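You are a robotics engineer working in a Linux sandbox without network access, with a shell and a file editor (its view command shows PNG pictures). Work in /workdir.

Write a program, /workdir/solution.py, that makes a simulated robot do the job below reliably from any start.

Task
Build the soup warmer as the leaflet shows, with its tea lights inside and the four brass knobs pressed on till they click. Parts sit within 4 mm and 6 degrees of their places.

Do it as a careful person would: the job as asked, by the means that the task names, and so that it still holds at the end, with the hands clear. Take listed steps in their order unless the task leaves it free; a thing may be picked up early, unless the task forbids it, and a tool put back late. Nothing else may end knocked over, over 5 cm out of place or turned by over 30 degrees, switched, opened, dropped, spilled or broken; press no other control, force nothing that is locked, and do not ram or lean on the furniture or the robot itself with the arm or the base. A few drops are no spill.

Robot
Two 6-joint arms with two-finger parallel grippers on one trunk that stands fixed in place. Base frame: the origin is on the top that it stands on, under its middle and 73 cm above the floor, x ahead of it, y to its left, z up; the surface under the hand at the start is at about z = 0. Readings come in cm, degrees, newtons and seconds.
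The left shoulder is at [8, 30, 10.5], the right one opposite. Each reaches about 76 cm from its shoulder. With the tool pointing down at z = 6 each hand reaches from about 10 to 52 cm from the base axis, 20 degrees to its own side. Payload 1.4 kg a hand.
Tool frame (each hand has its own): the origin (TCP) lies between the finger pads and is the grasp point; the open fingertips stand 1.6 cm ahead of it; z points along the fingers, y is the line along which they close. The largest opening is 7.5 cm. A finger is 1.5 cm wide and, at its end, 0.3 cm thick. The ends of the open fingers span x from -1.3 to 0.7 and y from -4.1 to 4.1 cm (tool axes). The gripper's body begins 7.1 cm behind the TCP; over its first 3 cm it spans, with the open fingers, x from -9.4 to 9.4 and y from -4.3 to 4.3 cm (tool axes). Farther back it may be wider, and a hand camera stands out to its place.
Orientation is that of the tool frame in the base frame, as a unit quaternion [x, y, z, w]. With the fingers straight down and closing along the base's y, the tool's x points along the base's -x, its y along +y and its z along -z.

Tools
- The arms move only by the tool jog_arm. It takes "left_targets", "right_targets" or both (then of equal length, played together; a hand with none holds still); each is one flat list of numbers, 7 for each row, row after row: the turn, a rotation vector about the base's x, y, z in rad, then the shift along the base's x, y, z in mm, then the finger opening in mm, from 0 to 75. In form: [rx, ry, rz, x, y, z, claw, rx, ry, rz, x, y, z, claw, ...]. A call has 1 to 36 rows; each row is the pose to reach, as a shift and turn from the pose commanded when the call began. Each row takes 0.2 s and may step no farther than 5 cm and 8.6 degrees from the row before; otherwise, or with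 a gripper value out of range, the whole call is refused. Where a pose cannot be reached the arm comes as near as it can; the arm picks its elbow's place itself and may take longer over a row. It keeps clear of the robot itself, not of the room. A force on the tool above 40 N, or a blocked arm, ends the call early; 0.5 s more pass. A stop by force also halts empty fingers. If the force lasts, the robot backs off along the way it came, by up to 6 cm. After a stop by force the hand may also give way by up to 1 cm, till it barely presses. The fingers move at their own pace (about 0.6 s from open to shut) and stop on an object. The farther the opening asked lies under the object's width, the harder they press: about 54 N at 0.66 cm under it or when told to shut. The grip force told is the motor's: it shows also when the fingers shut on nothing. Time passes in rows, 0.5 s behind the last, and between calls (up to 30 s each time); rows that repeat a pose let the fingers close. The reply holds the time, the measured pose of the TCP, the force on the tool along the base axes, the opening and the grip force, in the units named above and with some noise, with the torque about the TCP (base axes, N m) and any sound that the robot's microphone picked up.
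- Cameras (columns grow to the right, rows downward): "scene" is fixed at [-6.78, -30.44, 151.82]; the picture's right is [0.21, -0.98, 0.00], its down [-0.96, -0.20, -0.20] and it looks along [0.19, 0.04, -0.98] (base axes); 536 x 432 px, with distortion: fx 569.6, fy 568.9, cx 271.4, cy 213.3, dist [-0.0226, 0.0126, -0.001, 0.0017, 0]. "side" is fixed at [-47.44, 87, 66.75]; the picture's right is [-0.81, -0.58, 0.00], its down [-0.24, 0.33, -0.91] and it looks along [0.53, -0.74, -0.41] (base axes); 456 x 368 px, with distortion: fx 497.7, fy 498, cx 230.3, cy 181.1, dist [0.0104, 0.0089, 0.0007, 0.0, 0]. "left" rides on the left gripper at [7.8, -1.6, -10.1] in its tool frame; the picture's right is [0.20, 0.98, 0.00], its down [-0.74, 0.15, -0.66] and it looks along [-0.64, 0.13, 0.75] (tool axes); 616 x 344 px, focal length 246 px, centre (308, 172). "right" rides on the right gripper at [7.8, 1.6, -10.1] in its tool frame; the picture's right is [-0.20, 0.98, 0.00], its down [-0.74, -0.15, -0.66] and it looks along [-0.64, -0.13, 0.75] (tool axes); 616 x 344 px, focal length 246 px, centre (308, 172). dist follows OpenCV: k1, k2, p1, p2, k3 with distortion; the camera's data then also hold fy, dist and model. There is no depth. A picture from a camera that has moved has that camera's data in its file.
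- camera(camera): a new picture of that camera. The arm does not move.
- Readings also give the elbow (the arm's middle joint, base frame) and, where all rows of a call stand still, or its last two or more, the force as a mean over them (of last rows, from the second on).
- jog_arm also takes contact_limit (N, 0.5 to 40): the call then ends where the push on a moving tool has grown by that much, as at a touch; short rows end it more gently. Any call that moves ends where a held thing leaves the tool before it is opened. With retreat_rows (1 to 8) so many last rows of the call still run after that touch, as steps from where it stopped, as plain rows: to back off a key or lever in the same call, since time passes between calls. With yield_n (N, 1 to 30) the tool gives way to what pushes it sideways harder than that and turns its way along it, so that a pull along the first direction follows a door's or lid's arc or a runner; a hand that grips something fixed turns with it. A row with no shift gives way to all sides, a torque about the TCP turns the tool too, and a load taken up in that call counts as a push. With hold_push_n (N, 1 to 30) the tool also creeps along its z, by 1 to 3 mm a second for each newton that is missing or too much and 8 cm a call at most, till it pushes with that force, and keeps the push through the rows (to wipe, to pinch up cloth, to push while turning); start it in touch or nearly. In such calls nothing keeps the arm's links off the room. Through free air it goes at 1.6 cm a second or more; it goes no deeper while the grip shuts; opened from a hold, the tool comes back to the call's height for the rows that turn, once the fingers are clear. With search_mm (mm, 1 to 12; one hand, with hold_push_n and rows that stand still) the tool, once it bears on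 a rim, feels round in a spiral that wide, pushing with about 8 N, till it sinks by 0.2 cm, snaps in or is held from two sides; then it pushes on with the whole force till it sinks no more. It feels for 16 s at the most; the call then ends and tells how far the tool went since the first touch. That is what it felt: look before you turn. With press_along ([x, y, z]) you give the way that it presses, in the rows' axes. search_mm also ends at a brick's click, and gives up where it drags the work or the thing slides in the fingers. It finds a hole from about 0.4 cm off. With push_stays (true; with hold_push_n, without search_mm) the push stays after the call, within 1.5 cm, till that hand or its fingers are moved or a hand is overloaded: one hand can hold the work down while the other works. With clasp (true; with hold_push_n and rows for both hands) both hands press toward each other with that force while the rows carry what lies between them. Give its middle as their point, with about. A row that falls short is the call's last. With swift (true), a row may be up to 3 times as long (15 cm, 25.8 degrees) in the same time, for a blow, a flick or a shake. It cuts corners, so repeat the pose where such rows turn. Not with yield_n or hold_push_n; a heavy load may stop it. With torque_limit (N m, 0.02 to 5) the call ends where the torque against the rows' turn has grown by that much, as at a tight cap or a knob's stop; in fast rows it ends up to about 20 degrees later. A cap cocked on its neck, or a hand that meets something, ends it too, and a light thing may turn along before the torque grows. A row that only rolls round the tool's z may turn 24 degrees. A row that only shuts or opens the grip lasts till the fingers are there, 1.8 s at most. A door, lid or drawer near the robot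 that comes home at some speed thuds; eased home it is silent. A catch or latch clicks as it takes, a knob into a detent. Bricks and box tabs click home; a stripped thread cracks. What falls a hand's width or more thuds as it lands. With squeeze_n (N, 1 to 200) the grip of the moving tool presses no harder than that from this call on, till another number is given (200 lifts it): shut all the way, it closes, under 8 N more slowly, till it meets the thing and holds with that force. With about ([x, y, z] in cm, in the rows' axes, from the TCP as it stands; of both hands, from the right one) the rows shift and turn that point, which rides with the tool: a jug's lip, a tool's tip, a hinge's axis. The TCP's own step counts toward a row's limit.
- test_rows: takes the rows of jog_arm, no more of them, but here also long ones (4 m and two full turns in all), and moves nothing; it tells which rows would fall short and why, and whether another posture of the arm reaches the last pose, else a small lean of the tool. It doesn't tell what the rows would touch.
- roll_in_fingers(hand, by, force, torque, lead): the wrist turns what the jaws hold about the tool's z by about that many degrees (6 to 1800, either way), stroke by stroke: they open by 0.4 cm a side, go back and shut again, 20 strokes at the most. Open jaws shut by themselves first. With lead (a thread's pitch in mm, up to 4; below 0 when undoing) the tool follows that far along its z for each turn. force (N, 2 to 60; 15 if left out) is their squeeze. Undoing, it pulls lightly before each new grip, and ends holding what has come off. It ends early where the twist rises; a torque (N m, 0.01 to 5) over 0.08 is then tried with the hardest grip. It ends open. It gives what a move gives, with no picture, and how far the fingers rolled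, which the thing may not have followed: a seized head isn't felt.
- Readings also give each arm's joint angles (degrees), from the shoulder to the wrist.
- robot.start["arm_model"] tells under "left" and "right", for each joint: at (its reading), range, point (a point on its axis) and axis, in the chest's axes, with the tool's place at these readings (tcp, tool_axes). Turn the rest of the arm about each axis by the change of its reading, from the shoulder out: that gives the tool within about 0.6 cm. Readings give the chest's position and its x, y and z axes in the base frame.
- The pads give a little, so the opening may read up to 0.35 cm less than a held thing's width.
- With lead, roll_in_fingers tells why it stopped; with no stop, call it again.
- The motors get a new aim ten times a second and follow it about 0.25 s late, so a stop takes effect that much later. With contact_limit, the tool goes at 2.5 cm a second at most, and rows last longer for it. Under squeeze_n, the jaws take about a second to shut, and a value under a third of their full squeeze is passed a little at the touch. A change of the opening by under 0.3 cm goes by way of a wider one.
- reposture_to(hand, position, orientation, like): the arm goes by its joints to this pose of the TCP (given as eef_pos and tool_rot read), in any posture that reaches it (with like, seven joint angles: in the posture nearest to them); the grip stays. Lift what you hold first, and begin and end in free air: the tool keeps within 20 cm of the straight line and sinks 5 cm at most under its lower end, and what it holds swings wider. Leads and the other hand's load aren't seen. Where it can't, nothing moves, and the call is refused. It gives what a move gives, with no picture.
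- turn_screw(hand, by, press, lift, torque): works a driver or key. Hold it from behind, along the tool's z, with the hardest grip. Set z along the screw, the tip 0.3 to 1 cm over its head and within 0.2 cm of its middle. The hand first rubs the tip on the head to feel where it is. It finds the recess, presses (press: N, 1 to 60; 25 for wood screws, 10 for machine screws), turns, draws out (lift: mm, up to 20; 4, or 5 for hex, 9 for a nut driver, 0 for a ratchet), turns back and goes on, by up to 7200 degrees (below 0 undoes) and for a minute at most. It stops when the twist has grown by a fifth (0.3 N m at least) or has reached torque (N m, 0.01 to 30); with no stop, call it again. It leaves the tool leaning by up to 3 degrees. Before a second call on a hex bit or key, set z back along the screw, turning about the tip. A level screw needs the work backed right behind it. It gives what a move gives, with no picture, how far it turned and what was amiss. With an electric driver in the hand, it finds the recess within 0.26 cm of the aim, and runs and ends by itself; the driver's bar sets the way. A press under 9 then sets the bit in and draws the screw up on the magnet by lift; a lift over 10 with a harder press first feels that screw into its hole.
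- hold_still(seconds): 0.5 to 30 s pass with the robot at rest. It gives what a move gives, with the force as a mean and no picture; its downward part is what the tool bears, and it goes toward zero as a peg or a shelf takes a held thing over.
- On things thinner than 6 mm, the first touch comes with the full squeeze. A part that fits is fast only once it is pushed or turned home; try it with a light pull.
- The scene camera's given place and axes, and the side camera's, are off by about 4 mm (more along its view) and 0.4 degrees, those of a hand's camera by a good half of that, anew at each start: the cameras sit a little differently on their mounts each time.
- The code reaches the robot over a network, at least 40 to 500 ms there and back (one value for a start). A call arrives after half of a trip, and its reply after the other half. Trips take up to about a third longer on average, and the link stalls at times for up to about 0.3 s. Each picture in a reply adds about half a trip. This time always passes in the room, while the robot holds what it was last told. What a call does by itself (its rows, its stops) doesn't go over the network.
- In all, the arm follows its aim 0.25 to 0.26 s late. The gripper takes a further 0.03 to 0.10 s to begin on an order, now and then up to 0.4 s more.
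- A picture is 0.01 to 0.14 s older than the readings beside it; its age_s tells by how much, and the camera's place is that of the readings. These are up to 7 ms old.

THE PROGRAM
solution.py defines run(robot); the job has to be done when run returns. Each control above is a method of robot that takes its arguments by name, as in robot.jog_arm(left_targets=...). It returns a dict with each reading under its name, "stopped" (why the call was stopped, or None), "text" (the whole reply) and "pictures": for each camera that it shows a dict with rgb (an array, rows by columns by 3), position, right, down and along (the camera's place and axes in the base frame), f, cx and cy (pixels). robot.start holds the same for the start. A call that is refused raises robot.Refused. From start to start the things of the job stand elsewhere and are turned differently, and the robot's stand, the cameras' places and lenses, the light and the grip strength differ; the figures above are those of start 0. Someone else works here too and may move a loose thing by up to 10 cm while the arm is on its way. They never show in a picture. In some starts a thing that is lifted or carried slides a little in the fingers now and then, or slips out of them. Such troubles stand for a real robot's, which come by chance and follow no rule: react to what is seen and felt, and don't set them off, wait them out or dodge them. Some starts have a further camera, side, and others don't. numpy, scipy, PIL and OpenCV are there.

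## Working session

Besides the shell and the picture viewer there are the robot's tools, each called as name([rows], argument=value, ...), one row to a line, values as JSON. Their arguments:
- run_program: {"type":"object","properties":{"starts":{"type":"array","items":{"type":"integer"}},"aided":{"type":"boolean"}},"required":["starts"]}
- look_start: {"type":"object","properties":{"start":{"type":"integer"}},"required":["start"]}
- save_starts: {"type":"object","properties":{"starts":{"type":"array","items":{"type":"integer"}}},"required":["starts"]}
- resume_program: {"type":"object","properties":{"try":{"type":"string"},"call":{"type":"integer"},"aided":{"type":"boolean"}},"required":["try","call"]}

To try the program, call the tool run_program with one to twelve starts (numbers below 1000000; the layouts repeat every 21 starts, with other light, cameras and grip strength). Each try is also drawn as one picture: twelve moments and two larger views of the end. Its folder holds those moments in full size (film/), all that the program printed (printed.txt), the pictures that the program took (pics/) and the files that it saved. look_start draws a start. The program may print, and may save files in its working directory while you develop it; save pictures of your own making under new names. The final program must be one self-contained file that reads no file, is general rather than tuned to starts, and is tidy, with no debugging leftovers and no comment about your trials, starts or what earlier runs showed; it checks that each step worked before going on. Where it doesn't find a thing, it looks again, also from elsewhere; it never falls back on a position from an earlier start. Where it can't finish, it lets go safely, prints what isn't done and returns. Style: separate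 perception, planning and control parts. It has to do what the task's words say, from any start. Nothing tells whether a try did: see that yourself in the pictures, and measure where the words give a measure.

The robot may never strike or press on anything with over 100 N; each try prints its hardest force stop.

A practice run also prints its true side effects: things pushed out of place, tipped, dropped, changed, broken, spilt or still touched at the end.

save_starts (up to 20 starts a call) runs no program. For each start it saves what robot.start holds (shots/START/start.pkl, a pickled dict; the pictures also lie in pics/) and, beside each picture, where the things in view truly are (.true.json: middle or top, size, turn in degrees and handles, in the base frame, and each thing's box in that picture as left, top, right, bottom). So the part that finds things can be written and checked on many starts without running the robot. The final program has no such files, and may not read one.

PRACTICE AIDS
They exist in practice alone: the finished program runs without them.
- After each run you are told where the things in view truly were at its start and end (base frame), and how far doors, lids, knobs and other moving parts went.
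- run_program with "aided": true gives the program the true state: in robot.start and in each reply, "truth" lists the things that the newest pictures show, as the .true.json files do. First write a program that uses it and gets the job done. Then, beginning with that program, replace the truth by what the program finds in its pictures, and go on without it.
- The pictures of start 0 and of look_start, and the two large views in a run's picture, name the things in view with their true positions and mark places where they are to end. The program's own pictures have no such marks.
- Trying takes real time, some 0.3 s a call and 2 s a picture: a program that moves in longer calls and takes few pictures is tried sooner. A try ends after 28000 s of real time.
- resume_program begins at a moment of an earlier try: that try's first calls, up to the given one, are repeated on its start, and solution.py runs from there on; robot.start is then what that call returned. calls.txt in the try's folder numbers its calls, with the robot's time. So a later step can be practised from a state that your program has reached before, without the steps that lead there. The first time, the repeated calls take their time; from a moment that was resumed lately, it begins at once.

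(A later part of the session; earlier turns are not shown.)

```bash
cd /workdir && cat src/50_kinematics.py src/60_planning.py
```

```text
# =====================================================================================
# THE ROBOT'S BUILD: kinematics, the hand's shape and the correction of the readings
# =====================================================================================

MOUNTS = {"left": pose([7.81, -1.62, -9.98], turn(np.radians([-34.39, -27.98, 74.65]))),
          "right": pose([7.81, 1.62, -10.14], turn(np.radians([-29.5, -36.28, 96.78])))}
FINGER_TIP = np.array([(0.95, 0, 1.3), (0.5, 0, 1.6), (-0.4, 0, 1.45), (-1.7, 0, -0.45), (-3.0, 0, -2.2), (1.2, 0, -1.9),
                       (0.95, 0.25, 1.3), (0.5, 0.25, 1.6), (-0.4, 0.25, 1.45), (-3.0, 0.75, -2.2), (1.2, 0.7, -1.9)])
FINGER_ROOT = np.array([(-3.0, 0, -2.2), (1.2, 0, -1.9), (-3.0, 0.75, -2.2), (1.2, 0.7, -1.9), (1.0, 2.45, -5.3),
                        (-4.5, 2.4, -5.3), (1.0, 2.45, -7.0), (1.0, 0, -7.0), (-9.0, 0, -6.6), (-9.0, 2.4, -6.6)])


def hand_view(picture, hand, opening):
    """A view from a hand's camera with the fingers and the gripper's body masked."""
    view = View(picture)
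    told, view.frame = view.frame, MOUNTS[hand]
    for side, part in itertools.product((-1, 1), (FINGER_TIP, FINGER_ROOT)):
        view.cover((part + (0, opening / 2, 0)) * (1, side, 1), 5)
    view.cover(np.array([(x, y * 6.0, z) for x in (1.2, -9) for y in (-1, 1) for z in (-6.3, -7.5)]), 5)
    view.frame = told
    return view


def hand_balls(hand, opening):
    """Balls (x, y, z, radius) in the tool's frame that fill the fingers, the gripper and its camera."""
    balls = []
    for z, back, thickness in ((1.4, -0.5, 0.3), (0.8, -0.9, 0.35), (0.1, -1.4, 0.45), (-0.8, -2.0, 0.6),
                               (-1.8, -2.8, 0.8), (-3.0, -3.6, 1.4), (-4.3, -4.6, 2.1), (-5.8, -7.6, 2.6)):
        radius = thickness / 2
        for x in np.linspace(back + radius, 1.0 - radius, max(3, round((1.0 - back) / max(0.7, 1.5 * radius)))):
            balls += [(x, side * (opening / 2 + radius), z, radius) for side in (-1, 1)]
    balls += [(x, y, -8.0, 1.6) for x in (-7.8, -5.2, -2.6, 0) for y in (-3.2, -1.1, 1.1, 3.2)]
    balls += [(-4.4, 0, z, 3.6) for z in (-11.5, -14, -16.6)]
    side = np.sign(MOUNTS[hand][1, 3])
    return np.array(balls + [(x, side * x / 5, -11, 1.3) for x in (1.5, 3.5, 5.5)] + [(8.6, side * 1.7, -10.9, 2.1)])


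def held_balls(shape, held):
    """Balls that fill a part held at that pose in the tool's frame."""
    radius = min(shape.high - shape.low) / 2
    spans = [np.linspace(low + radius, high - radius, 1 + math.ceil((high - low - 2 * radius - 0.01) / 1.5))
             for low, high in zip(shape.low, shape.high)]
    points = np.array(list(itertools.product(*spans)))
    points = points[shape.distance(points) < 0]
    return np.c_[carry(held, points), np.full(len(points), radius)]


def link_balls(places):
    """Centres and radii of balls along the upper arm (the first six), the forearm and the wrist."""
    shoulder, elbow, wrist, hub = places.transpose(1, 0, 2)
    centres = [shoulder + (elbow - shoulder) * share for share in np.linspace(0, 1, 6)]
    centres += [elbow + (wrist - elbow) * share for share in np.linspace(0.2, 1, 5)] + [(wrist + hub) / 2]
    return np.stack(centres, 1), np.array([5.0, 4.4, 3.8, 3.8, 4.0, 4.8, 4.0, 3.5, 3.5, 3.5, 4.0, 3.8])


def body_balls(limb, joints, balls):
    """Centres and radii of all the balls of an arm, the hand's first."""
    tools, places = limb.forward(joints)
    links, radii = link_balls(places)
    hand = balls[:, :3] @ tools[:, :3, :3].transpose(0, 2, 1) + tools[:, None, :3, 3]
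    return np.concatenate([hand, links], 1), np.r_[balls[:, 3], radii]


class Chain:
    """One arm as its motors tell it: a swivel, three parallel joints, a side swing and a roll."""

    JOINTS = [0, 1, 3, 4, 5, 6]
    SQUARE = np.radians([0, 0, 90, 90, 90, 0])

    def __init__(self, model, chest):
        self.limits = np.radians(model["range"])[self.JOINTS]
        points, axes = np.array(model["point"])[self.JOINTS] + chest, unit(np.array(model["axis"])[self.JOINTS])
        tool = pose(np.array(model["tcp"]) + chest, Rotation.from_matrix(np.array(model["tool_axes"]).T).as_matrix())
        for i, change in enumerate(self.SQUARE - np.radians(model["at"])[self.JOINTS]):
            move = pose(points[i], turn(axes[i] * change)) @ pose(-points[i])
            points[i + 1:], axes[i + 1:], tool = carry(move, points[i + 1:]), axes[i + 1:] @ move[:3, :3].T, move @ tool
        self.signs = np.sign([axes[0, 2], axes[1, 1], axes[2, 1], axes[3, 1], axes[4, 0], axes[5, 2]])
        self.foot = np.array([points[0, 0], points[0, 1], 0.0])
        hub = np.array([points[5, 0], points[5, 1], points[4, 2]])
        self.links = np.diff([self.foot, points[1], points[2], points[3], hub], axis=0) * (1, 0, 1)
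        self.down = tool_rotation(0, 0)
        self.hub = self.down.T @ (hub - tool[:3, 3])

    def _frames(self, joints):
        angles = (np.atleast_2d(joints) - self.SQUARE) * self.signs
        swivel, pitches = axis_turns(2, angles[:, 0]), np.cumsum(angles[:, 1:4], axis=1)
        frames = [swivel] + [swivel @ axis_turns(1, pitches[:, i]) for i in range(3)]
        places = self.foot + np.cumsum([frame @ link for frame, link in zip(frames, self.links)], axis=0)
        tools = np.tile(np.eye(4), (len(angles), 1, 1))
        tools[:, :3, :3] = frames[3] @ axis_turns(0, angles[:, 4]) @ axis_turns(2, angles[:, 5]) @ self.down
        tools[:, :3, 3] = places[3] - tools[:, :3, :3] @ self.hub
        return tools, places, frames[3]

    def forward(self, joints):
        """Tool poses, and the places of shoulder, elbow, wrist and hub, for rows of joint angles."""
        tools, places, _ = self._frames(joints)
        return tools, places.transpose(1, 0, 2)

    def loads(self, joints):
        """Gravity's torque (N m) on each joint."""
        tools, places, wrist = self._frames(joints)
        centres = [(places[0] + places[1]) / 2, (places[1] + places[2]) / 2, places[3], tools[:, :3] @ (-4, 0, -11, 1)]
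        torques = np.zeros((len(tools), 6))
        for i, axis in enumerate((1, 1, 1, 0)):
            moment = sum(weight * (centre - places[i]) for weight, centre in zip((14, 10, 4.5, 10)[i:], centres[i:]))
            torques[:, i + 1] = (np.cross(UP, moment) * wrist[:, :, axis]).sum(1) / 100
        return torques * self.signs

    def solve(self, tools):
        """Joint angles for a stack of tool poses (not-a-number where the arm is too short)."""
        tools = np.reshape(tools, (-1, 4, 4))
        hub = tools[:, :3, 3] + tools[:, :3, :3] @ self.hub - self.foot
        swivel = np.arctan2(hub[:, 1], hub[:, 0])
        rest = axis_turns(2, -swivel) @ tools[:, :3, :3] @ self.down.T
        swing, total = -np.arcsin(np.clip(rest[:, 1, 2], -1, 1)), np.arctan2(rest[:, 0, 2], rest[:, 2, 2])
        roll = np.arctan2(rest[:, 1, 0], rest[:, 1, 1])
        riser, upper, fore, drop = self.links[:, 2] + 1j * self.links[:, 0]
        wrist = hub[:, 2] + 1j * np.hypot(hub[:, 0], hub[:, 1]) - riser - drop * np.exp(1j * total)
        cosine = (abs(wrist) ** 2 - abs(upper) ** 2 - abs(fore) ** 2) / (2 * abs(upper) * abs(fore))
        elbow = np.arccos(np.where(abs(cosine) < 1, cosine, np.nan)) - np.angle(fore / upper)
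        shoulder = np.angle(wrist) - np.angle(upper + fore * np.exp(1j * elbow))
        return np.c_[swivel, shoulder, elbow, total - shoulder - elbow, swing, roll] * self.signs + self.SQUARE

    def margin(self, joints):
        """How far each posture is from the nearest joint limit."""
        joints = np.atleast_2d(joints)
        return np.nan_to_num(np.minimum(joints - self.limits[:, 0], self.limits[:, 1] - joints).min(1), nan=-9.0)


class Limb:
    """One arm as it truly is: the chain with corrections learnt from its camera's sightings of the base.

    The corrections are the joints' offsets, their give under load, the camera's seat and the foot's place.
    """

    PRIOR = np.r_[np.radians([0] * 6 + [0, 0.07, 0.05, 0.5, 0.6, 0]), np.zeros(10), -0.6 * DEG]
    SPREAD = np.r_[np.radians([1, 1, 1.5, 2.5, 1.5, 2, 0.01, 0.05, 0.05, 0.2, 0.2, 0.01]),
                   [0.2] * 3, [0.3 * DEG] * 3, [1.5, 1.0, 0.4], [0.4 * DEG] * 2]
    JITTER = np.diag(np.r_[[0.04] * 3, [0.1 * DEG] * 3] ** 2)

    def __init__(self, hand, chain):
        self.hand, self.chain, self.sightings = hand, chain, []
        self.adopt(np.zeros(len(self.PRIOR)))

    def adopt(self, values):
        self.values, self.offsets, self.give = values, values[:6], values[6:12]
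        self.mount = nudged(MOUNTS[self.hand], values[12:18])
        self.stand = pose(self.chain.foot + values[18:21], turn(np.r_[values[21:], 0])) @ pose(-self.chain.foot)

    def forward(self, joints):
        tools, places = self.chain.forward(joints + self.offsets + self.give * self.chain.loads(joints))
        return self.stand @ tools, carry(self.stand, places)

    def tool(self, joints):
        return self.forward(joints)[0][0]

    def solve(self, tools):
        joints = self.chain.solve(inverse(self.stand) @ tools) - self.offsets
        return joints - self.give * self.chain.loads(joints)

    def note(self, joints, camera, found):
        """Keeps a fit of the base that was made with the camera taken to be at that pose."""
        scatter = np.linalg.inv(found.information + np.eye(6) * 1e-3) * 4 + self.JITTER
        self.sightings.append((joints, inverse(camera) @ found.frame, np.linalg.cholesky(np.linalg.inv(scatter)).T))

    def misfits(self, base):
        if not self.sightings:
            return np.zeros(0)
        joints, seen, weights = map(np.array, zip(*self.sightings))
        frames = self.forward(joints)[0] @ self.mount @ seen
        return np.ravel([weight @ gap(base, frame) for weight, frame in zip(weights, frames)])


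def calibrate(limbs, base):
    """Fits the arms' corrections and the base's place on the table to all sightings; gives that place."""
    spread = np.r_[np.tile(Limb.SPREAD, len(limbs)), 0.4, 0.4, 2 * DEG]
    values = prior = np.r_[np.tile(Limb.PRIOR, len(limbs)), base[:2, 3], yaw_of(base)]

    def misfits(trial):
        for limb, share in zip(limbs, np.split(trial[:-3], len(limbs))):
            limb.adopt(share)
        return np.concatenate([limb.misfits(pose((*trial[-3:-1], 0), yaw=trial[-1])) for limb in limbs])

    for _ in range(3):
        errors = misfits(values)
        slopes = np.transpose([misfits(values + step * 0.01) - errors for step in np.diag(spread)]) / 0.01
        step, drift = np.zeros(len(values)), (values - prior) / spread
        for scale in (100, 10, 4, 3):
            weighted = slopes.T / (1 + ((errors + slopes @ step) / scale) ** 2)
            step = -np.linalg.solve(weighted @ slopes + np.eye(len(values)), weighted @ errors + drift)
        values = values + step * spread
    misfits(values)
    return pose((*values[-3:-1], 0), yaw=values[-1])


# =====================================================================================
# PLANNING: clearance, paths, viewpoints and grasps
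# =====================================================================================

Move = namedtuple("Move", "cost hand thing grip pick place index")

HOVER = 3.5
FOLDED = np.radians([0, -35, 115, 80, 90, 0])


def ball_gaps(centres, radii, others, other_radii):
    distances = np.linalg.norm(centres[:, :, None] - others[..., None, :, :], axis=-1)
    return (distances - radii[:, None] - other_radii).min((1, 2))


def rise(tools):
    """The way up that lies in the plane of the fingers."""
    closing = tools[..., :3, 1]
    return unit(UP - closing * closing[..., 2:])


def raised(tools, height):
    tools = np.array(tools)
    tools[..., :3, 3] += rise(tools) * height
    return tools


class Planner:
    """Plans for one arm at a time, while the other one rests."""

    FAR = 3.0
    PACE = np.array([35, 35, 25, 20, 20, 12])

    def __init__(self, limbs, world):
        self.limbs, self.world = limbs, world
        self.random = np.random.default_rng(0)
        self.barred = {hand: [] for hand in HANDS}
        self.rests = {hand: FOLDED for hand in HANDS}
        self.daring = 0

    def choose_rests(self):
        """Each arm rests folded, and swung as far outward as there is room."""
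        for hand in HANDS:
            postures = FOLDED + np.outer(np.arange(0, -71, -5) * DEG, np.eye(6)[0])
            free = self.clearance(hand, postures, hand_balls(hand, 7.5)) > 2.5
            self.rests[hand] = postures[max(0, np.cumprod(free).sum() - 1)]

    def clearance(self, hand, joints, balls, without=None):
        """The least distance of the arm from anything else, for each posture."""
        centres, radii = body_balls(self.limbs[hand], joints, balls)
        count = len(balls)
        least = ball_gaps(centres[:, :count], radii[:count], centres[:, count:count + 6], radii[count:count + 6])
        other = self.limbs[HANDS[hand == "left"]]
        close = np.linalg.norm(centres[:, 0] - other.chain.foot, axis=1) < 40
        if close.any():
            resting, sizes = body_balls(other, self.rests[other.hand][None], hand_balls(other.hand, 7.5)[-38::3])
            least[close] = np.minimum(least[close], ball_gaps(centres[close, ::-2], radii[::-2], resting[0], sizes) - 0.8)
        gaps = centres[..., 2] - radii
        low, high = centres.min((0, 1)), centres.max((0, 1))
        for shape, frame in self.world.solids(without):
            middle = frame[:3, 3]
            if norm(np.clip(middle, low, high) - middle) > shape.radius + 2 * self.FAR:
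                continue
            local = carry(inverse(frame), centres)
            near = np.maximum(shape.low - local, local - shape.high).max(2) - radii < self.FAR
            if shape is ARM_FOOT:
                near[:, count:] = False
            sizes = np.broadcast_to(radii, near.shape)[near]
            gaps[near] = np.minimum(gaps[near], shape.distance(local[near]) - sizes)
        return np.minimum(np.minimum(least, gaps.min(1)), self.FAR)

    def rate(self, hand, tools, balls, heights=(0,), needed=0.1, without=None):
        """A cost for each tool pose, endless unless the hand can be there and at these heights over it."""
        limb, costs = self.limbs[hand], np.zeros(len(tools))
        for height in heights:
            joints = limb.solve(raised(tools, height))
            margin = limb.chain.margin(joints)
            costs[margin < 3 * DEG] = np.inf
            for posture in self.barred[hand]:
                costs[np.linalg.norm((joints - posture) * self.PACE, axis=1) < 8] = np.inf
            able = np.isfinite(costs)
            if not able.any():
                break
            joints, margin = joints[able], margin[able]
            room = self.clearance(hand, joints, balls, without)
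            strain = 0.5 * (joints[:, 4] - 90 * DEG) ** 2 + 0.1 * joints[:, 5] ** 2 + 2 * np.exp(-margin / (6 * DEG))
            strain += 2 * np.exp(-joints[:, 2] / (15 * DEG))
            costs[able] += np.where(room < needed - self.daring, np.inf, strain + 2 * np.exp((needed - np.maximum(room, -1)) / 0.4)) / len(heights)
        return costs

    def path(self, hand, start, goal, balls, without=None):
        """Postures that lead from start to goal in straight runs of the joints, or None."""
        limb, nodes = self.limbs[hand], [start, goal]
        for end in (start, goal):
            tool = limb.tool(end)
            inward = unit((limb.chain.foot - tool[:3, 3]) * (1, 1, 0))
            for up, back in ((3, 0), (6, 0), (11, 0), (4, 4), (8, 5), (13, 10), (8, -5)):
                nodes.append(limb.solve(shifted(tool, UP * up + inward * back))[0])
            for bend in ((-35, 115, 80), (-10, 95, 65), (10, 80, 55), (0, 70, 50)):
                nodes += [np.r_[end[0], np.radians(bend), 90 * DEG, roll] for roll in (0, end[5])]
        low, high = np.sort([start[0], goal[0]]) + (-0.3, 0.3)
        nodes += list(self.random.uniform(np.r_[low, np.radians([-35, 55, 30, 65, -90])],
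                                          np.r_[high, np.radians([25, 120, 85, 115, 90])], (40, 6)))
        nodes = np.array(nodes)
        nodes = nodes[(limb.chain.margin(nodes) > 2 * DEG) | (np.arange(len(nodes)) < 2)]
        rooms = self.clearance(hand, nodes, balls, without)
        nodes = nodes[(rooms > min(1.5, *rooms[:2])) | (np.arange(len(nodes)) < 2)]
        lengths = np.linalg.norm((nodes[:, None] - nodes[None]) * self.PACE, axis=2)
        costs, checked = lengths + 4, set()

        def is_free(a, b):
            postures = np.linspace(nodes[a], nodes[b], 2 + int(lengths[a, b] / 1.2))
            runs = [np.linalg.norm((postures - nodes[end]) * self.PACE, axis=1) for end in (0, 1)]
            needed = np.minimum(1.8, np.minimum(rooms[0] + 0.12 * runs[0], rooms[1] + 0.12 * runs[1]) - 0.1)
            return (self.clearance(hand, postures, balls, without) >= needed).all()

        while len(checked) < 400:
            before = dijkstra(costs, indices=0, return_predecessors=True)[1]
            if before[1] < 0:
                break
            route = [1]
            while route[0]:
                route.insert(0, before[route[0]])
            for a, b in zip(route, route[1:]):
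                fresh = (a, b) not in checked
                checked.add((a, b))
                if fresh and not is_free(a, b):
                    costs[a, b] = costs[b, a] = np.inf
                    break
            else:
                return nodes[route[1:]]
        return None

    def viewpoints(self, hand, target, ranges, marks, without=None):
        """Postures whose camera looks at target past the open fingers: their costs, joints and camera places.

        The cost grows with the range and with the share of the marks (points) that are hidden.
        """
        limb = self.limbs[hand]
        choices = np.array(list(itertools.product(np.arange(0, 360, 20), (-15, 0, 15, 30, 45), ranges)))
        tools = np.array([pose(target, tool_rotation(heading * DEG, pitch * DEG)) @ pose((0.12 * (5 - way), 0, -way))
                          for heading, pitch, way in choices])
        costs = self.rate(hand, tools, hand_balls(hand, 7.5), needed=1.5)
        costs += choices[:, 2] / ranges[0] + (choices[:, 1] / 40) ** 2
        able = np.isfinite(costs)
        costs, tools = costs[able], tools[able]
        eyes = (tools @ limb.mount)[:, :3, 3]
        hidden = np.zeros((len(eyes), len(marks)), bool)
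        for shape, frame in self.world.hiders(without):
            if norm(frame[:3, 3] - target) < shape.radius + 15:
                for i, mark in enumerate(carry(inverse(frame), marks)):
                    hidden[:, i] |= shape.hides(mark, carry(inverse(frame), eyes))
        return costs + (8 * hidden.mean(1) if len(marks) else 0), limb.solve(tools), eyes

    def placings(self, hand, frames, tool_grips, opening, heights, without=None):
        """For each grip the least cost of holding a part at one of the frames, and the frame that gives it."""
        tools = (frames[None] @ tool_grips[:, None]).reshape(-1, 4, 4)
        costs = 2 * (1 + tools[:, 2, 2]) + 4 * tools[:, 2, 1] ** 2
        costs[(abs(tools[:, 2, 1]) > 0.55) | (tools[:, 2, 2] > -0.4)] = np.inf
        able = np.isfinite(costs)
        if able.any():
            costs[able] += self.rate(hand, tools[able], hand_balls(hand, opening), heights, without=without)
        costs = costs.reshape(len(tool_grips), -1)
        return costs.min(1), frames[costs.argmin(1)]

    def picks(self, hand, thing, tool_grips):
        kind = thing.kind
        return self.placings(hand, thing.frame @ kind.spins, tool_grips, kind.opening, (0, HOVER / 2, HOVER + 0.5), thing)

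    def seatings(self, hand, kind, index, tool_grips):
        heights = (kind.drop, (kind.drop + kind.entry) / 2, kind.entry + 2)
        return self.placings(hand, self.world.seat(kind, index) @ kind.spins, tool_grips, kind.width + 0.8, heights)

    def direct_moves(self, things, indices):
        """The ways in which one hand can take one of the things straight to one of these seats, best first."""
        kind, moves = things[0].kind, []
        leverage = 0.3 * np.linalg.norm(kind.grips[:, :2, 3], axis=1) + 2 * (kind.grips[:, 2] @ (0.2, 0, 1, 1))
        for hand in HANDS:
            picks = {thing: self.picks(hand, thing, kind.grips) for thing in things}
            if not any(np.isfinite(costs).any() for costs, _ in picks.values()):
                continue
            for index in indices:
                costs, places = self.seatings(hand, kind, index, kind.grips)
                for thing, (pick_costs, frames) in picks.items():
                    total = pick_costs + costs + leverage
                    best = total.argmin()
                    if np.isfinite(total[best]):
                        moves.append(Move(total[best], hand, thing, kind.grips[best], frames[best], places[best], index))
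        return sorted(moves, key=lambda move: move.cost)

    def free_spots(self, thing):
        """Level places with room all round to set the thing down, the handiest first."""
        spots = np.array([(x, y, 0) for x in range(12, 42, 3) for y in range(-57, 58, 3)], float)
        spots[:, 2] = self.world.ground(spots)
        radius = norm(thing.kind.shape.high[:2])
        spots = spots[self.world.on_table(spots, 10) & (spots[:, 2] < PLATE_TOP)]
        level = (self.world.ground(spots[:, None] + circle(8) * (radius + 1)) == spots[:, 2:]).all(1)
        room = np.min([shape.distance(carry(inverse(frame), spots + UP * 1.5))
                       for shape, frame in self.world.hiders(thing)], axis=0) - radius
        reach = np.array([np.linalg.norm(spots - limb.chain.foot, axis=1) for limb in self.limbs.values()])
        costs = abs(reach - 27).min(0) / 8 + abs(spots[:, 1] - self.world.base[1, 3] / 2) / 12 - np.minimum(room, 8)
        chosen = []
        for i in np.argsort(costs):
            if level[i] and room[i] > 1.5 and all(norm(spots[i] - other) > 5 for other in chosen):
                chosen.append(spots[i])
        return chosen

    def settings(self, hand, thing, spot, lean, tool_grips):
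        """The costs and poses for letting go of a round thing just over a spot, its axis leaning that much."""
        attitude = turn([0, lean, 0])
        attitude = pose(UP * (0.15 - (thing.kind.shape.skin @ attitude[2]).min()), attitude)
        return self.placings(hand, pose(spot) @ thing.kind.spins @ attitude, tool_grips, thing.kind.opening, (0, HOVER), thing)

    def set_downs(self, thing, leans):
        """Moves that put a round thing on a free spot, one spot after another."""
        tool_grips = TURNING_GRIPS if tilt_of(thing.frame) > 50 * DEG else thing.kind.grips
        picks = {hand: self.picks(hand, thing, tool_grips) for hand in HANDS}
        for spot in self.free_spots(thing)[:30]:
            moves = []
            for (hand, (pick_costs, frames)), lean in itertools.product(picks.items(), leans):
                usable = np.flatnonzero(np.isfinite(pick_costs))
                if len(usable):
                    costs, places = self.settings(hand, thing, spot, lean * DEG, tool_grips[usable])
                    total = costs + pick_costs[usable] + abs(wrap(lean, 90)) / 10
                    best = total.argmin()
                    moves.append(Move(total[best], hand, thing, tool_grips[usable[best]], frames[usable[best]], places[best], None))
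            yield from sorted((move for move in moves if np.isfinite(move.cost)), key=lambda move: move.cost)[:1]

    def detour(self, thing, indices, may_lay=True):
        """A move that stands the thing where it can go on to a seat, or else lays it on its side on the way there."""
        turning = tilt_of(thing.frame) > 50 * DEG
        for move in self.set_downs(thing, (0, -10, 10) if turning else (0,)):
            onward = self.direct_moves([Thing(thing.kind, pointed(move.place, UP))], indices)
            if onward and onward[0].cost < 3:
                return move._replace(cost=move.cost + onward[0].cost)
        for move in self.set_downs(thing, (90, -90, 100, -100)) if turning and may_lay else ():
            onward = self.detour(Thing(thing.kind, pointed(move.place, unit(move.place[:3, 2] * (1, 1, 0)))), indices, False)
            if onward:
                return move._replace(cost=move.cost + onward.cost)
        return None

    def next_move(self, things, indices):
        """The best move toward filling one of these seats, or None."""
        moves = self.direct_moves(things, indices)
        if not things[0].kind.round:
            pairs = [(a.cost + b.cost, a) for a, b in itertools.combinations(moves, 2)
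                     if a.thing is not b.thing and a.index != b.index]
            return min(pairs, key=lambda pair: pair[0])[1] if pairs else next(iter(moves), None)
        for thing in things if not moves or moves[0].cost > 3 else ():
            detour = self.detour(thing, indices)
            if detour:
                return detour if not moves or detour.cost < moves[0].cost - 0.3 else moves[0]
        return next(iter(moves), None)
```

```bash
cd /workdir && cat src/70_control.py src/80_job.py
```

```text
# =====================================================================================
# CONTROL: one arm's moves, corrected by its readings
# =====================================================================================

class Trouble(Exception):
    """A step did not go as planned."""


def ramp(rows):
    """Shares of a way that gather speed at first and lose it at last, no step being over 1 / rows."""
    count = max(1, math.ceil(rows)) + 2
    speeds = np.minimum(np.minimum(np.arange(count), np.arange(count)[::-1]) + 1, 3)
    return np.cumsum(speeds) / speeds.sum()


class Arm:
    """Takes true tool poses and joint angles; "told" poses are those that the motors report."""

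    ROW_SHIFT, ROW_TURN = 3.5, 7.5 * DEG

    def __init__(self, robot, limb):
        self.robot, self.limb, self.hand = robot, limb, limb.hand
        self.reading, self.opening, self.clicked = robot.start, 7.5, False

    def read(self, name):
        return self.reading[f"{self.hand}_{name}"]

    @property
    def told(self):
        return pose(self.read("eef_pos"), Rotation.from_quat(self.read("tool_rot")).as_matrix())

    @property
    def joints(self):
        return self.limb.chain.solve(self.told)[0]

    @property
    def tool(self):
        return self.limb.tool(self.joints)

    @property
    def width(self):
        return self.read("grip_width")

    def jog(self, steps, may_stop=False, **options):
        """Plays steps from where the tool is."""
        rows = [np.r_[step[3:], 10 * step[:3], 10 * self.opening] for step in steps]
        try:
            self.reading = self.robot.jog_arm(**{f"{self.hand}_targets": np.ravel(rows).tolist()}, **options)
        except self.robot.Refused as refusal:
            raise Trouble(f"a move of the {self.hand} arm was refused") from refusal
        self.clicked |= any(sound in str(self.reading.get("heard")) for sound in ("snap", "click"))
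        if self.reading["stopped"] and not may_stop:
            raise Trouble(f"the {self.hand} arm {self.reading['stopped']}")

    def step_to(self, tool):
        joints = self.limb.solve(tool)
        if self.limb.chain.margin(joints)[0] < -DEG:
            raise Trouble("a pose is out of reach")
        return gap(self.told, self.limb.chain.forward(joints)[0][0])

    def sweep(self, goal):
        """Runs the joints straight to a posture."""
        for _ in range(4):
            start, told = self.joints, self.told
            tools = self.limb.chain.forward(np.linspace(start, goal, 9))[0]
            steps = np.array([gap(a, b) for a, b in zip(tools, tools[1:])])
            rows = 8 * max(np.linalg.norm(steps[:, :3], axis=1).max() / self.ROW_SHIFT,
                           np.linalg.norm(steps[:, 3:], axis=1).max() / self.ROW_TURN)
            share = min(1, 22 / max(rows, 1))
            tools = self.limb.chain.forward(start + ramp(rows * share)[:, None] * share * (goal - start))[0]
            self.jog([gap(told, tool) for tool in tools])
            if share == 1:
                break

    def glide(self, tool, pace=2.0, **options):
        """Moves the tool in a straight line at pace cm a row."""
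        step = self.step_to(tool)
        rows = max(norm(step[:3]) / pace, norm(step[3:]) / self.ROW_TURN)
        self.jog(ramp(min(rows, 34))[:, None] * step if rows > 1 else [step], **options)

    def settle(self, tool, tolerance=0.06, tries=4):
        """Works the tool onto a pose against the joints' friction and sag."""
        for _ in range(tries):
            step = self.step_to(tool)
            if max(norm(step[:3] * (1, 1, 0.5)), 8 * norm(step[3:])) < tolerance:
                break
            self.glide(tool)

    def rise(self, height):
        """Lifts the tool by that much, or as far as the arm can."""
        for tool in raised(np.array([self.tool] * 4), height * np.array([[1], [0.75], [0.5], [0.25]])):
            if self.limb.chain.margin(self.limb.solve(tool))[0] > 0:
                return self.glide(tool)

    def fingers(self, opening, **options):
        self.opening = opening
        self.jog([np.zeros(6)], may_stop=True, **options)

    def press(self, force):
        """Pushes straight down for a moment."""
        self.jog([np.zeros(6)] * 10, may_stop=True, hold_push_n=force, press_along=[0, 0, -1])


# =====================================================================================
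# THE JOB: moving the arms in turn
# =====================================================================================

class Crew:
    """The two arms, of which one works while the other rests, and the views from their cameras."""

    def __init__(self, robot):
        chest = np.array(robot.start["chest position"])
        self.limbs = {hand: Limb(hand, Chain(robot.start["arm_model"][hand], chest)) for hand in HANDS}
        self.arms = {hand: Arm(robot, limb) for hand, limb in self.limbs.items()}
        self.world = World([limb.chain.foot for limb in self.limbs.values()])
        self.robot, self.planner, self.active = robot, Planner(self.limbs, self.world), None

    def nearest_hand(self, place):
        return min(HANDS, key=lambda hand: norm(self.limbs[hand].chain.foot - place))

    def rest(self):
        if self.active:
            self.travel(self.active, self.planner.rests[self.active.hand], hand_balls(self.active.hand, self.active.opening))
        self.active = None

    def take_up(self, hand):
        """Gives the hand's arm, with the other one put to rest."""
        if self.active is not self.arms[hand]:
            self.rest()
        self.active = self.arms[hand]
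        return self.active

    def travel(self, arm, goal, balls):
        postures = self.planner.path(arm.hand, arm.joints, goal, balls)
        for posture in [] if postures is None else postures:
            arm.sweep(posture)
        if not norm(arm.tool[:3, 3] - arm.limb.tool(goal)[:3, 3]) < 2.5:
            self.planner.barred[arm.hand].append(goal)
            raise Trouble(f"the {arm.hand} arm found no way to a place")

    def mask_arms(self, view, border, own_hand=None):
        for hand, arm in self.arms.items():
            balls = hand_balls(hand, arm.width)
            centres, radii = body_balls(arm.limb, arm.joints[None], balls)
            shown = slice(len(balls), len(balls) + 6) if hand == own_hand else slice(None)
            view.cover_balls(centres[0, shown], radii[shown] + border)
        return view

    def look(self, arm):
        picture = self.robot.camera(camera=arm.hand)["pictures"][arm.hand]
        view = hand_view(picture, arm.hand, arm.width)
        view.frame = arm.limb.tool(arm.limb.chain.solve(view.frame @ inverse(MOUNTS[arm.hand]))[0]) @ arm.limb.mount
        return self.mask_arms(view, 0.5, arm.hand)

    def overview(self):
        return self.mask_arms(View(self.robot.camera(camera="scene")["pictures"]["scene"]), 1.5)

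    def tour(self, hand, target, ranges, marks, count, without=None):
        """Takes the hand's camera to that many different viewpoints in turn, and yields the views."""
        costs, postures, eyes = self.planner.viewpoints(hand, target, ranges, marks, without)
        for _ in range(count if len(costs) else 0):
            arm = self.take_up(hand)
            arm.opening = 7.5
            best = np.argmin(costs + np.linalg.norm((postures - arm.joints) * Planner.PACE, axis=1) / 60)
            self.travel(arm, postures[best], hand_balls(hand, 7.5))
            yield self.look(arm)
            costs = costs + 4 * np.exp(-(np.linalg.norm(unit(eyes - target) - unit(eyes[best] - target), axis=1) / 0.5) ** 2)


# =====================================================================================
# THE JOB: finding out where things are
# =====================================================================================

class Scout:
    """Moves the cameras about to learn where things are."""

    def __init__(self, crew):
        self.crew, self.world, self.chart = crew, crew.world, Chart(crew.world)
        self.lookouts = None

    def survey(self):
        """Folds the arms away and maps the table from above."""
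        crew, world, views = self.crew, self.world, [self.crew.overview()]
        for arm in crew.arms.values():
            arm.sweep(arm.joints - (0, 15 * DEG, 0, 0, 0, 0))
        for change in ((0, 0, 0), (15, 0, 0), (0, 15, -60)):
            for arm in crew.arms.values():
                arm.sweep(FOLDED + np.radians(change + (0, 0, 0)))
            views.append(crew.overview())
            world.base = find_base(views)
            if world.base is not None and find_stock(views, world):
                break
        else:
            raise Trouble("the base, the grate or the tiles were not found")
        crew.planner.choose_rests()
        for hand, arm in crew.arms.items():
            arm.sweep(crew.planner.rests[hand])
        for view in views + [crew.overview()]:
            self.chart.add(view, 0.5)

    def calibrate(self):
        """Lets each arm learn its errors from sightings of the base."""
        world, limbs = self.world, self.crew.limbs
        base = world.base
        for hand, limb in limbs.items():
            views = []
            for view in self.crew.tour(hand, base[:3, 3] + UP * 5, (14, 18, 23), np.zeros((0, 3)), 9):
                spread, reach = ((1, 1, 1, 2, 2, 2), 20) if len(views) > 1 else ((3, 3, 3, 10, 10, 10), 30)
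                found = fit(BASE, world.base, [view], spread, reach, world.parts())
                if found.support > 0.6:
                    views.append((view, limb.solve(view.frame @ inverse(limb.mount))[0]))
                    limb.note(views[-1][1], view.frame, found)
                    world.base = calibrate(list(limbs.values()), base)
                if len(views) == 6:
                    break
            if len(views) < 3:
                raise Trouble(f"the {hand} camera did not find the base")
            for view, joints in views[::2]:
                view.frame = limb.tool(joints) @ limb.mount
                self.chart.add(view, 0.4)
            self.chart.add(self.crew.overview(), 0.3)

    def examine(self, thing, hand):
        """Fits a part's pose in two views from close by, or finds that it is not there."""
        kind, world = thing.kind, self.world
        marks = carry(thing.frame, [kind.shape.high * (x, y, 1) * (0.7 if kind.round else 1) for x, y in CORNERS])
        views = list(self.crew.tour(hand, thing.frame[:3, 3], (6, 9, 13) if kind.round else (13, 17, 21), marks, 2, thing))
        if not views:
            return self.chart.reject(thing)
        world.boards = [refit_board(board, views, world) for board in world.boards]
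        if kind.round:
            found = fit_round(thing, views, world)
        else:
            found = fit(kind.shape, thing.frame, views, (1.5, 1.5, 0.5, 0.1, 0.1, 3), 20, world.hiders(thing))
        if found.support > 0.45:
            level = thing.frame[2, 3]
            if kind.round:
                leaning = 8 * DEG < tilt_of(found.frame) % (90 * DEG) < 82 * DEG
                level = (found.frame if leaning else resting(kind, found.frame[:3, 3], found.frame[:3, :3], world))[2, 3]
            thing.examined, thing.lift = hand, found.frame[2, 3] - level
            thing.frame = shifted(found.frame, -UP * thing.lift)
        for view in views:
            self.chart.add(view, 0.6)
        if found.support <= 0.45:
            if thing.examined:
                self.miss(thing.kind, thing.frame[:3, 3])
            self.chart.reject(thing)

    def miss(self, kind, place):
        """Notes that a part has gone from a place, so that the search for it begins there."""
        self.lookouts = self.look_round(kind, place)

    def look_round(self, kind, place=None):
        """Yields views of the whole table: from above, then from the hands."""
        crew = self.crew
        crew.rest()
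        yield crew.overview()
        targets = [self.world.middle + (x, y, 0) for x in (-30, -14, 2, 20) for y in range(-48, 49, 16)]
        while targets:
            costs = [-self.chart.unseen(kind if kind.round else CUPS, target) + (0 if place is None else norm(target - place) / 30)
                     for target in targets]
            target = targets.pop(np.argmin(costs))
            yield from crew.tour(crew.nearest_hand(target), target, (16, 22), target + circle(6) * 6 + UP, 1)

    def search(self, kind):
        """Looks round until something of this kind shows up."""
        self.lookouts = self.lookouts or self.look_round(kind)
        for view in self.lookouts:
            self.chart.add(view, 0.8)
            if any(thing.kind is kind and not thing.examined for thing in self.world.loose):
                return
        self.lookouts = None
        raise Trouble(f"no {kind.name} was found")


# =====================================================================================
# THE JOB: handling the parts
# =====================================================================================

@dataclass
class Load:
    """A part in a hand, its pose in the tool's frame, and the move that it is on."""

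    arm: Arm
    kind: Kind
    held: np.ndarray
    move: Move

    @property
    def balls(self):
        return np.vstack([hand_balls(self.arm.hand, self.kind.width), held_balls(self.kind.shape, self.held)])

    @property
    def gripped(self):
        return abs(self.arm.width + 0.1 - self.kind.width) < min(0.4, self.kind.width / 2)

    def frame(self, view):
        return view.frame @ inverse(self.arm.limb.mount) @ self.held


class Builder:
    """Brings the parts to their seats one by one."""

    DITHER = [(0, 0), (0, 0), (0.1, 0.1), (-0.1, -0.1), (0.1, -0.1), (-0.1, 0.1), (0.25, 0), (-0.25, 0), (0, 0.2), (0, -0.2)]

    def __init__(self, robot):
        self.crew = Crew(robot)
        self.world, self.planner, self.scout = self.crew.world, self.crew.planner, Scout(self.crew)
        self.load = None

    def pick(self, move):
        thing, kind, arm = move.thing, move.thing.kind, self.crew.take_up(move.hand)
        arm.opening = kind.opening
        guess = shifted(move.pick, UP * thing.lift)
        hover = raised(guess @ move.grip, HOVER)
        self.crew.travel(arm, arm.limb.solve(hover)[0], hand_balls(arm.hand, kind.opening))
        arm.settle(hover, 0.3)
        found = fit(kind.shape, guess, [self.crew.look(arm)], (0.2, 0.2, 0.1, 0.5, 0.5, 0.01 if kind.round else 0.5), 8,
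                    self.world.hiders(thing))
        if found.support < 0.4:
            return self.scout.examine(thing, arm.hand)
        grasp = found.frame @ move.grip
        arm.settle(raised(grasp, HOVER - 0.5), 0.15)
        arm.glide(raised(grasp, 0.2))
        arm.settle(grasp, 0.08, 3)
        arm.fingers(0, squeeze_n=kind.squeeze)
        slip = (inverse(arm.tool) @ grasp)[:3, 3] * (1, 0, 1)
        load = Load(arm, kind, pose(slip) @ inverse(move.grip), move)
        if not load.gripped:
            arm.fingers(kind.opening)
            arm.rise(HOVER)
            return self.scout.examine(thing, arm.hand)
        self.load = load
        self.scout.chart.forget(thing)
        arm.rise(HOVER + 0.5)
        self.refit_load(self.crew.look(arm))

    def refit_load(self, view):
        load = self.load
        if not load.gripped:
            raise Trouble(f"a {load.kind.name} slipped out of the fingers")
        load.held = fit_held(load.kind.shape, load.held, view, view.frame @ inverse(load.arm.limb.mount), self.world)

    def sight_load(self):
        """Refits the load in the hand and the base under it; gives the base's pose and the load's on the base."""
        view = self.crew.look(self.load.arm)
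        self.refit_load(view)
        part = self.load.frame(view)
        base = refit_base(view, self.world, (self.load.kind.shape, part))
        return base, inverse(base) @ part

    def seat(self, index):
        load, world = self.load, self.world
        arm, kind = load.arm, load.kind
        self.planner.daring = 0.3
        costs, places = self.planner.seatings(arm.hand, kind, index, inverse(load.held)[None])
        if not np.isfinite(costs[0]):
            raise Trouble(f"a {kind.name} cannot be seated as it is held")
        seat, base = inverse(world.base) @ places[0], world.base
        arm.clicked = False

        def over(height, dither=(0, 0)):
            return base @ seat @ pose((*dither, height)) @ inverse(load.held)

        self.crew.travel(arm, arm.limb.solve(over(kind.entry + 2))[0], load.balls)
        arm.settle(over(kind.entry + 2), 0.3)
        base, part = self.sight_load()
        depth = max(kind.entry - 0.7, kind.drop - 0.15)
        for dither in self.DITHER:
            for _ in range(3):
                aim = over(kind.entry + 0.4, dither)
                arm.settle(aim, 0.1)
                base, part = self.sight_load()
                note("over", gap(shifted(seat, UP * (kind.entry + 0.4)), part))
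                if norm(gap(aim, over(kind.entry + 0.4, dither))[:3]) < 0.15:
                    break
            arm.settle(over(kind.entry + 0.3, dither))
            arm.glide(over(depth, dither), 0.3)
            if arm.step_to(over(depth))[2] < -0.2:
                arm.glide(over(depth, dither), 0.3)
            base, part = self.sight_load()
            note("in", gap(seat, part), round(highest_foot(kind, inverse(seat) @ part) - kind.entry, 2))
            if highest_foot(kind, inverse(seat) @ part) < kind.entry - 0.2:
                break
        else:
            raise Trouble(f"a {kind.name} does not go into its seat")
        if kind is KNOBS:
            for force in (22, 30, 30):
                if not arm.clicked:
                    arm.press(force)
            if not arm.clicked:
                raise Trouble("a knob did not click")
        elif depth > kind.drop:
            arm.glide(over(kind.drop + 0.1), 0.8)
            base, part = self.sight_load()
            note("down", gap(seat, part))
        self.let_go(kind.width + 0.8)
        self.confirm(kind, index, seat, self.crew.look(arm))

    def let_go(self, opening):
        arm, self.load = self.load.arm, None
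        arm.fingers(opening)
        arm.rise(HOVER + 0.5)

    def confirm(self, kind, index, seat, view):
        """Enters a part as seated if the view shows it so."""
        world = self.world
        base = refit_base(view, world, (kind.shape, world.base @ seat))
        found = fit(kind.shape, base @ seat, [view], (0.2, 0.2, 0.2, 3, 3, 0.01 if kind.round else 1), 8, [(BASE, base)])
        error = gap(base @ seat, found.frame)
        note("left", error)
        if found.support > 0.4 and norm(error[:3]) < 0.35 and norm(error[3:]) < 5 * DEG:
            world.seated[kind, index] = seat
        else:
            world.loose.append(Thing(kind, found.frame, self.crew.active.hand))
            self.scout.examine(world.loose[-1], self.crew.active.hand)

    def set_down(self, place):
        load = self.load
        arm, kind, goal = load.arm, load.kind, place @ inverse(load.held)
        self.crew.travel(arm, arm.limb.solve(raised(goal, HOVER))[0], load.balls)
        arm.settle(raised(goal, 1), 0.15)
        arm.settle(goal, 0.1, 2)
        self.let_go(kind.opening)
        self.world.loose.append(Thing(kind, place, arm.hand))
        self.scout.examine(self.world.loose[-1], arm.hand)

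    def advance(self, kind, indices):
        """Does the next thing that brings a part of this kind nearer to one of the empty seats."""
        things = sorted((thing for thing in self.world.loose if thing.kind is kind), key=lambda thing: not thing.examined)
        unknown, move = [thing for thing in things if not thing.examined], None
        for self.planner.daring in (0, 0.3) if things and not unknown else (0,) if things else ():
            move = move or self.planner.next_move(things[:len(indices)], indices)
        if move is None and unknown:
            self.scout.examine(unknown[0], self.crew.nearest_hand(unknown[0].frame[:3, 3]))
        elif move is None and len(things) < len(indices):
            self.scout.search(kind)
        elif move is None:
            raise Trouble(f"a {kind.name} lies where it cannot be gripped")
        elif move.thing.examined != move.hand:
            self.scout.examine(move.thing, move.hand)
        else:
            self.pick(move)
            if self.load:
                self.set_down(move.place) if move.index is None else self.seat(move.index)

    def recover(self):
        """After a setback: backs off, and puts back what is held or notes where it was lost."""
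        arm, load = self.crew.active, self.load
        if arm:
            arm.rise(HOVER)
        if load and load.gripped:
            self.set_down(shifted(load.move.pick, UP * 0.1))
        elif load:
            self.load = None
            self.scout.miss(load.kind, arm.tool[:3, 3] * (1, 1, 0))

    def fill(self, kind):
        """Seats all parts of a kind."""
        setbacks, self.scout.lookouts = 0, None
        for _ in range(15 * len(kind.seats)):
            if not self.world.empty_seats(kind):
                return
            try:
                self.advance(kind, self.world.empty_seats(kind))
            except Trouble:
                setbacks += 1
                self.recover()
                if setbacks > 3:
                    raise
        raise Trouble(f"a {kind.name} took too many tries")

    def build(self):
        self.scout.survey()
        self.scout.calibrate()
        for kind in BUILD_ORDER:
            self.fill(kind)
        self.crew.rest()


def run(robot):
    Builder(robot).build()
```

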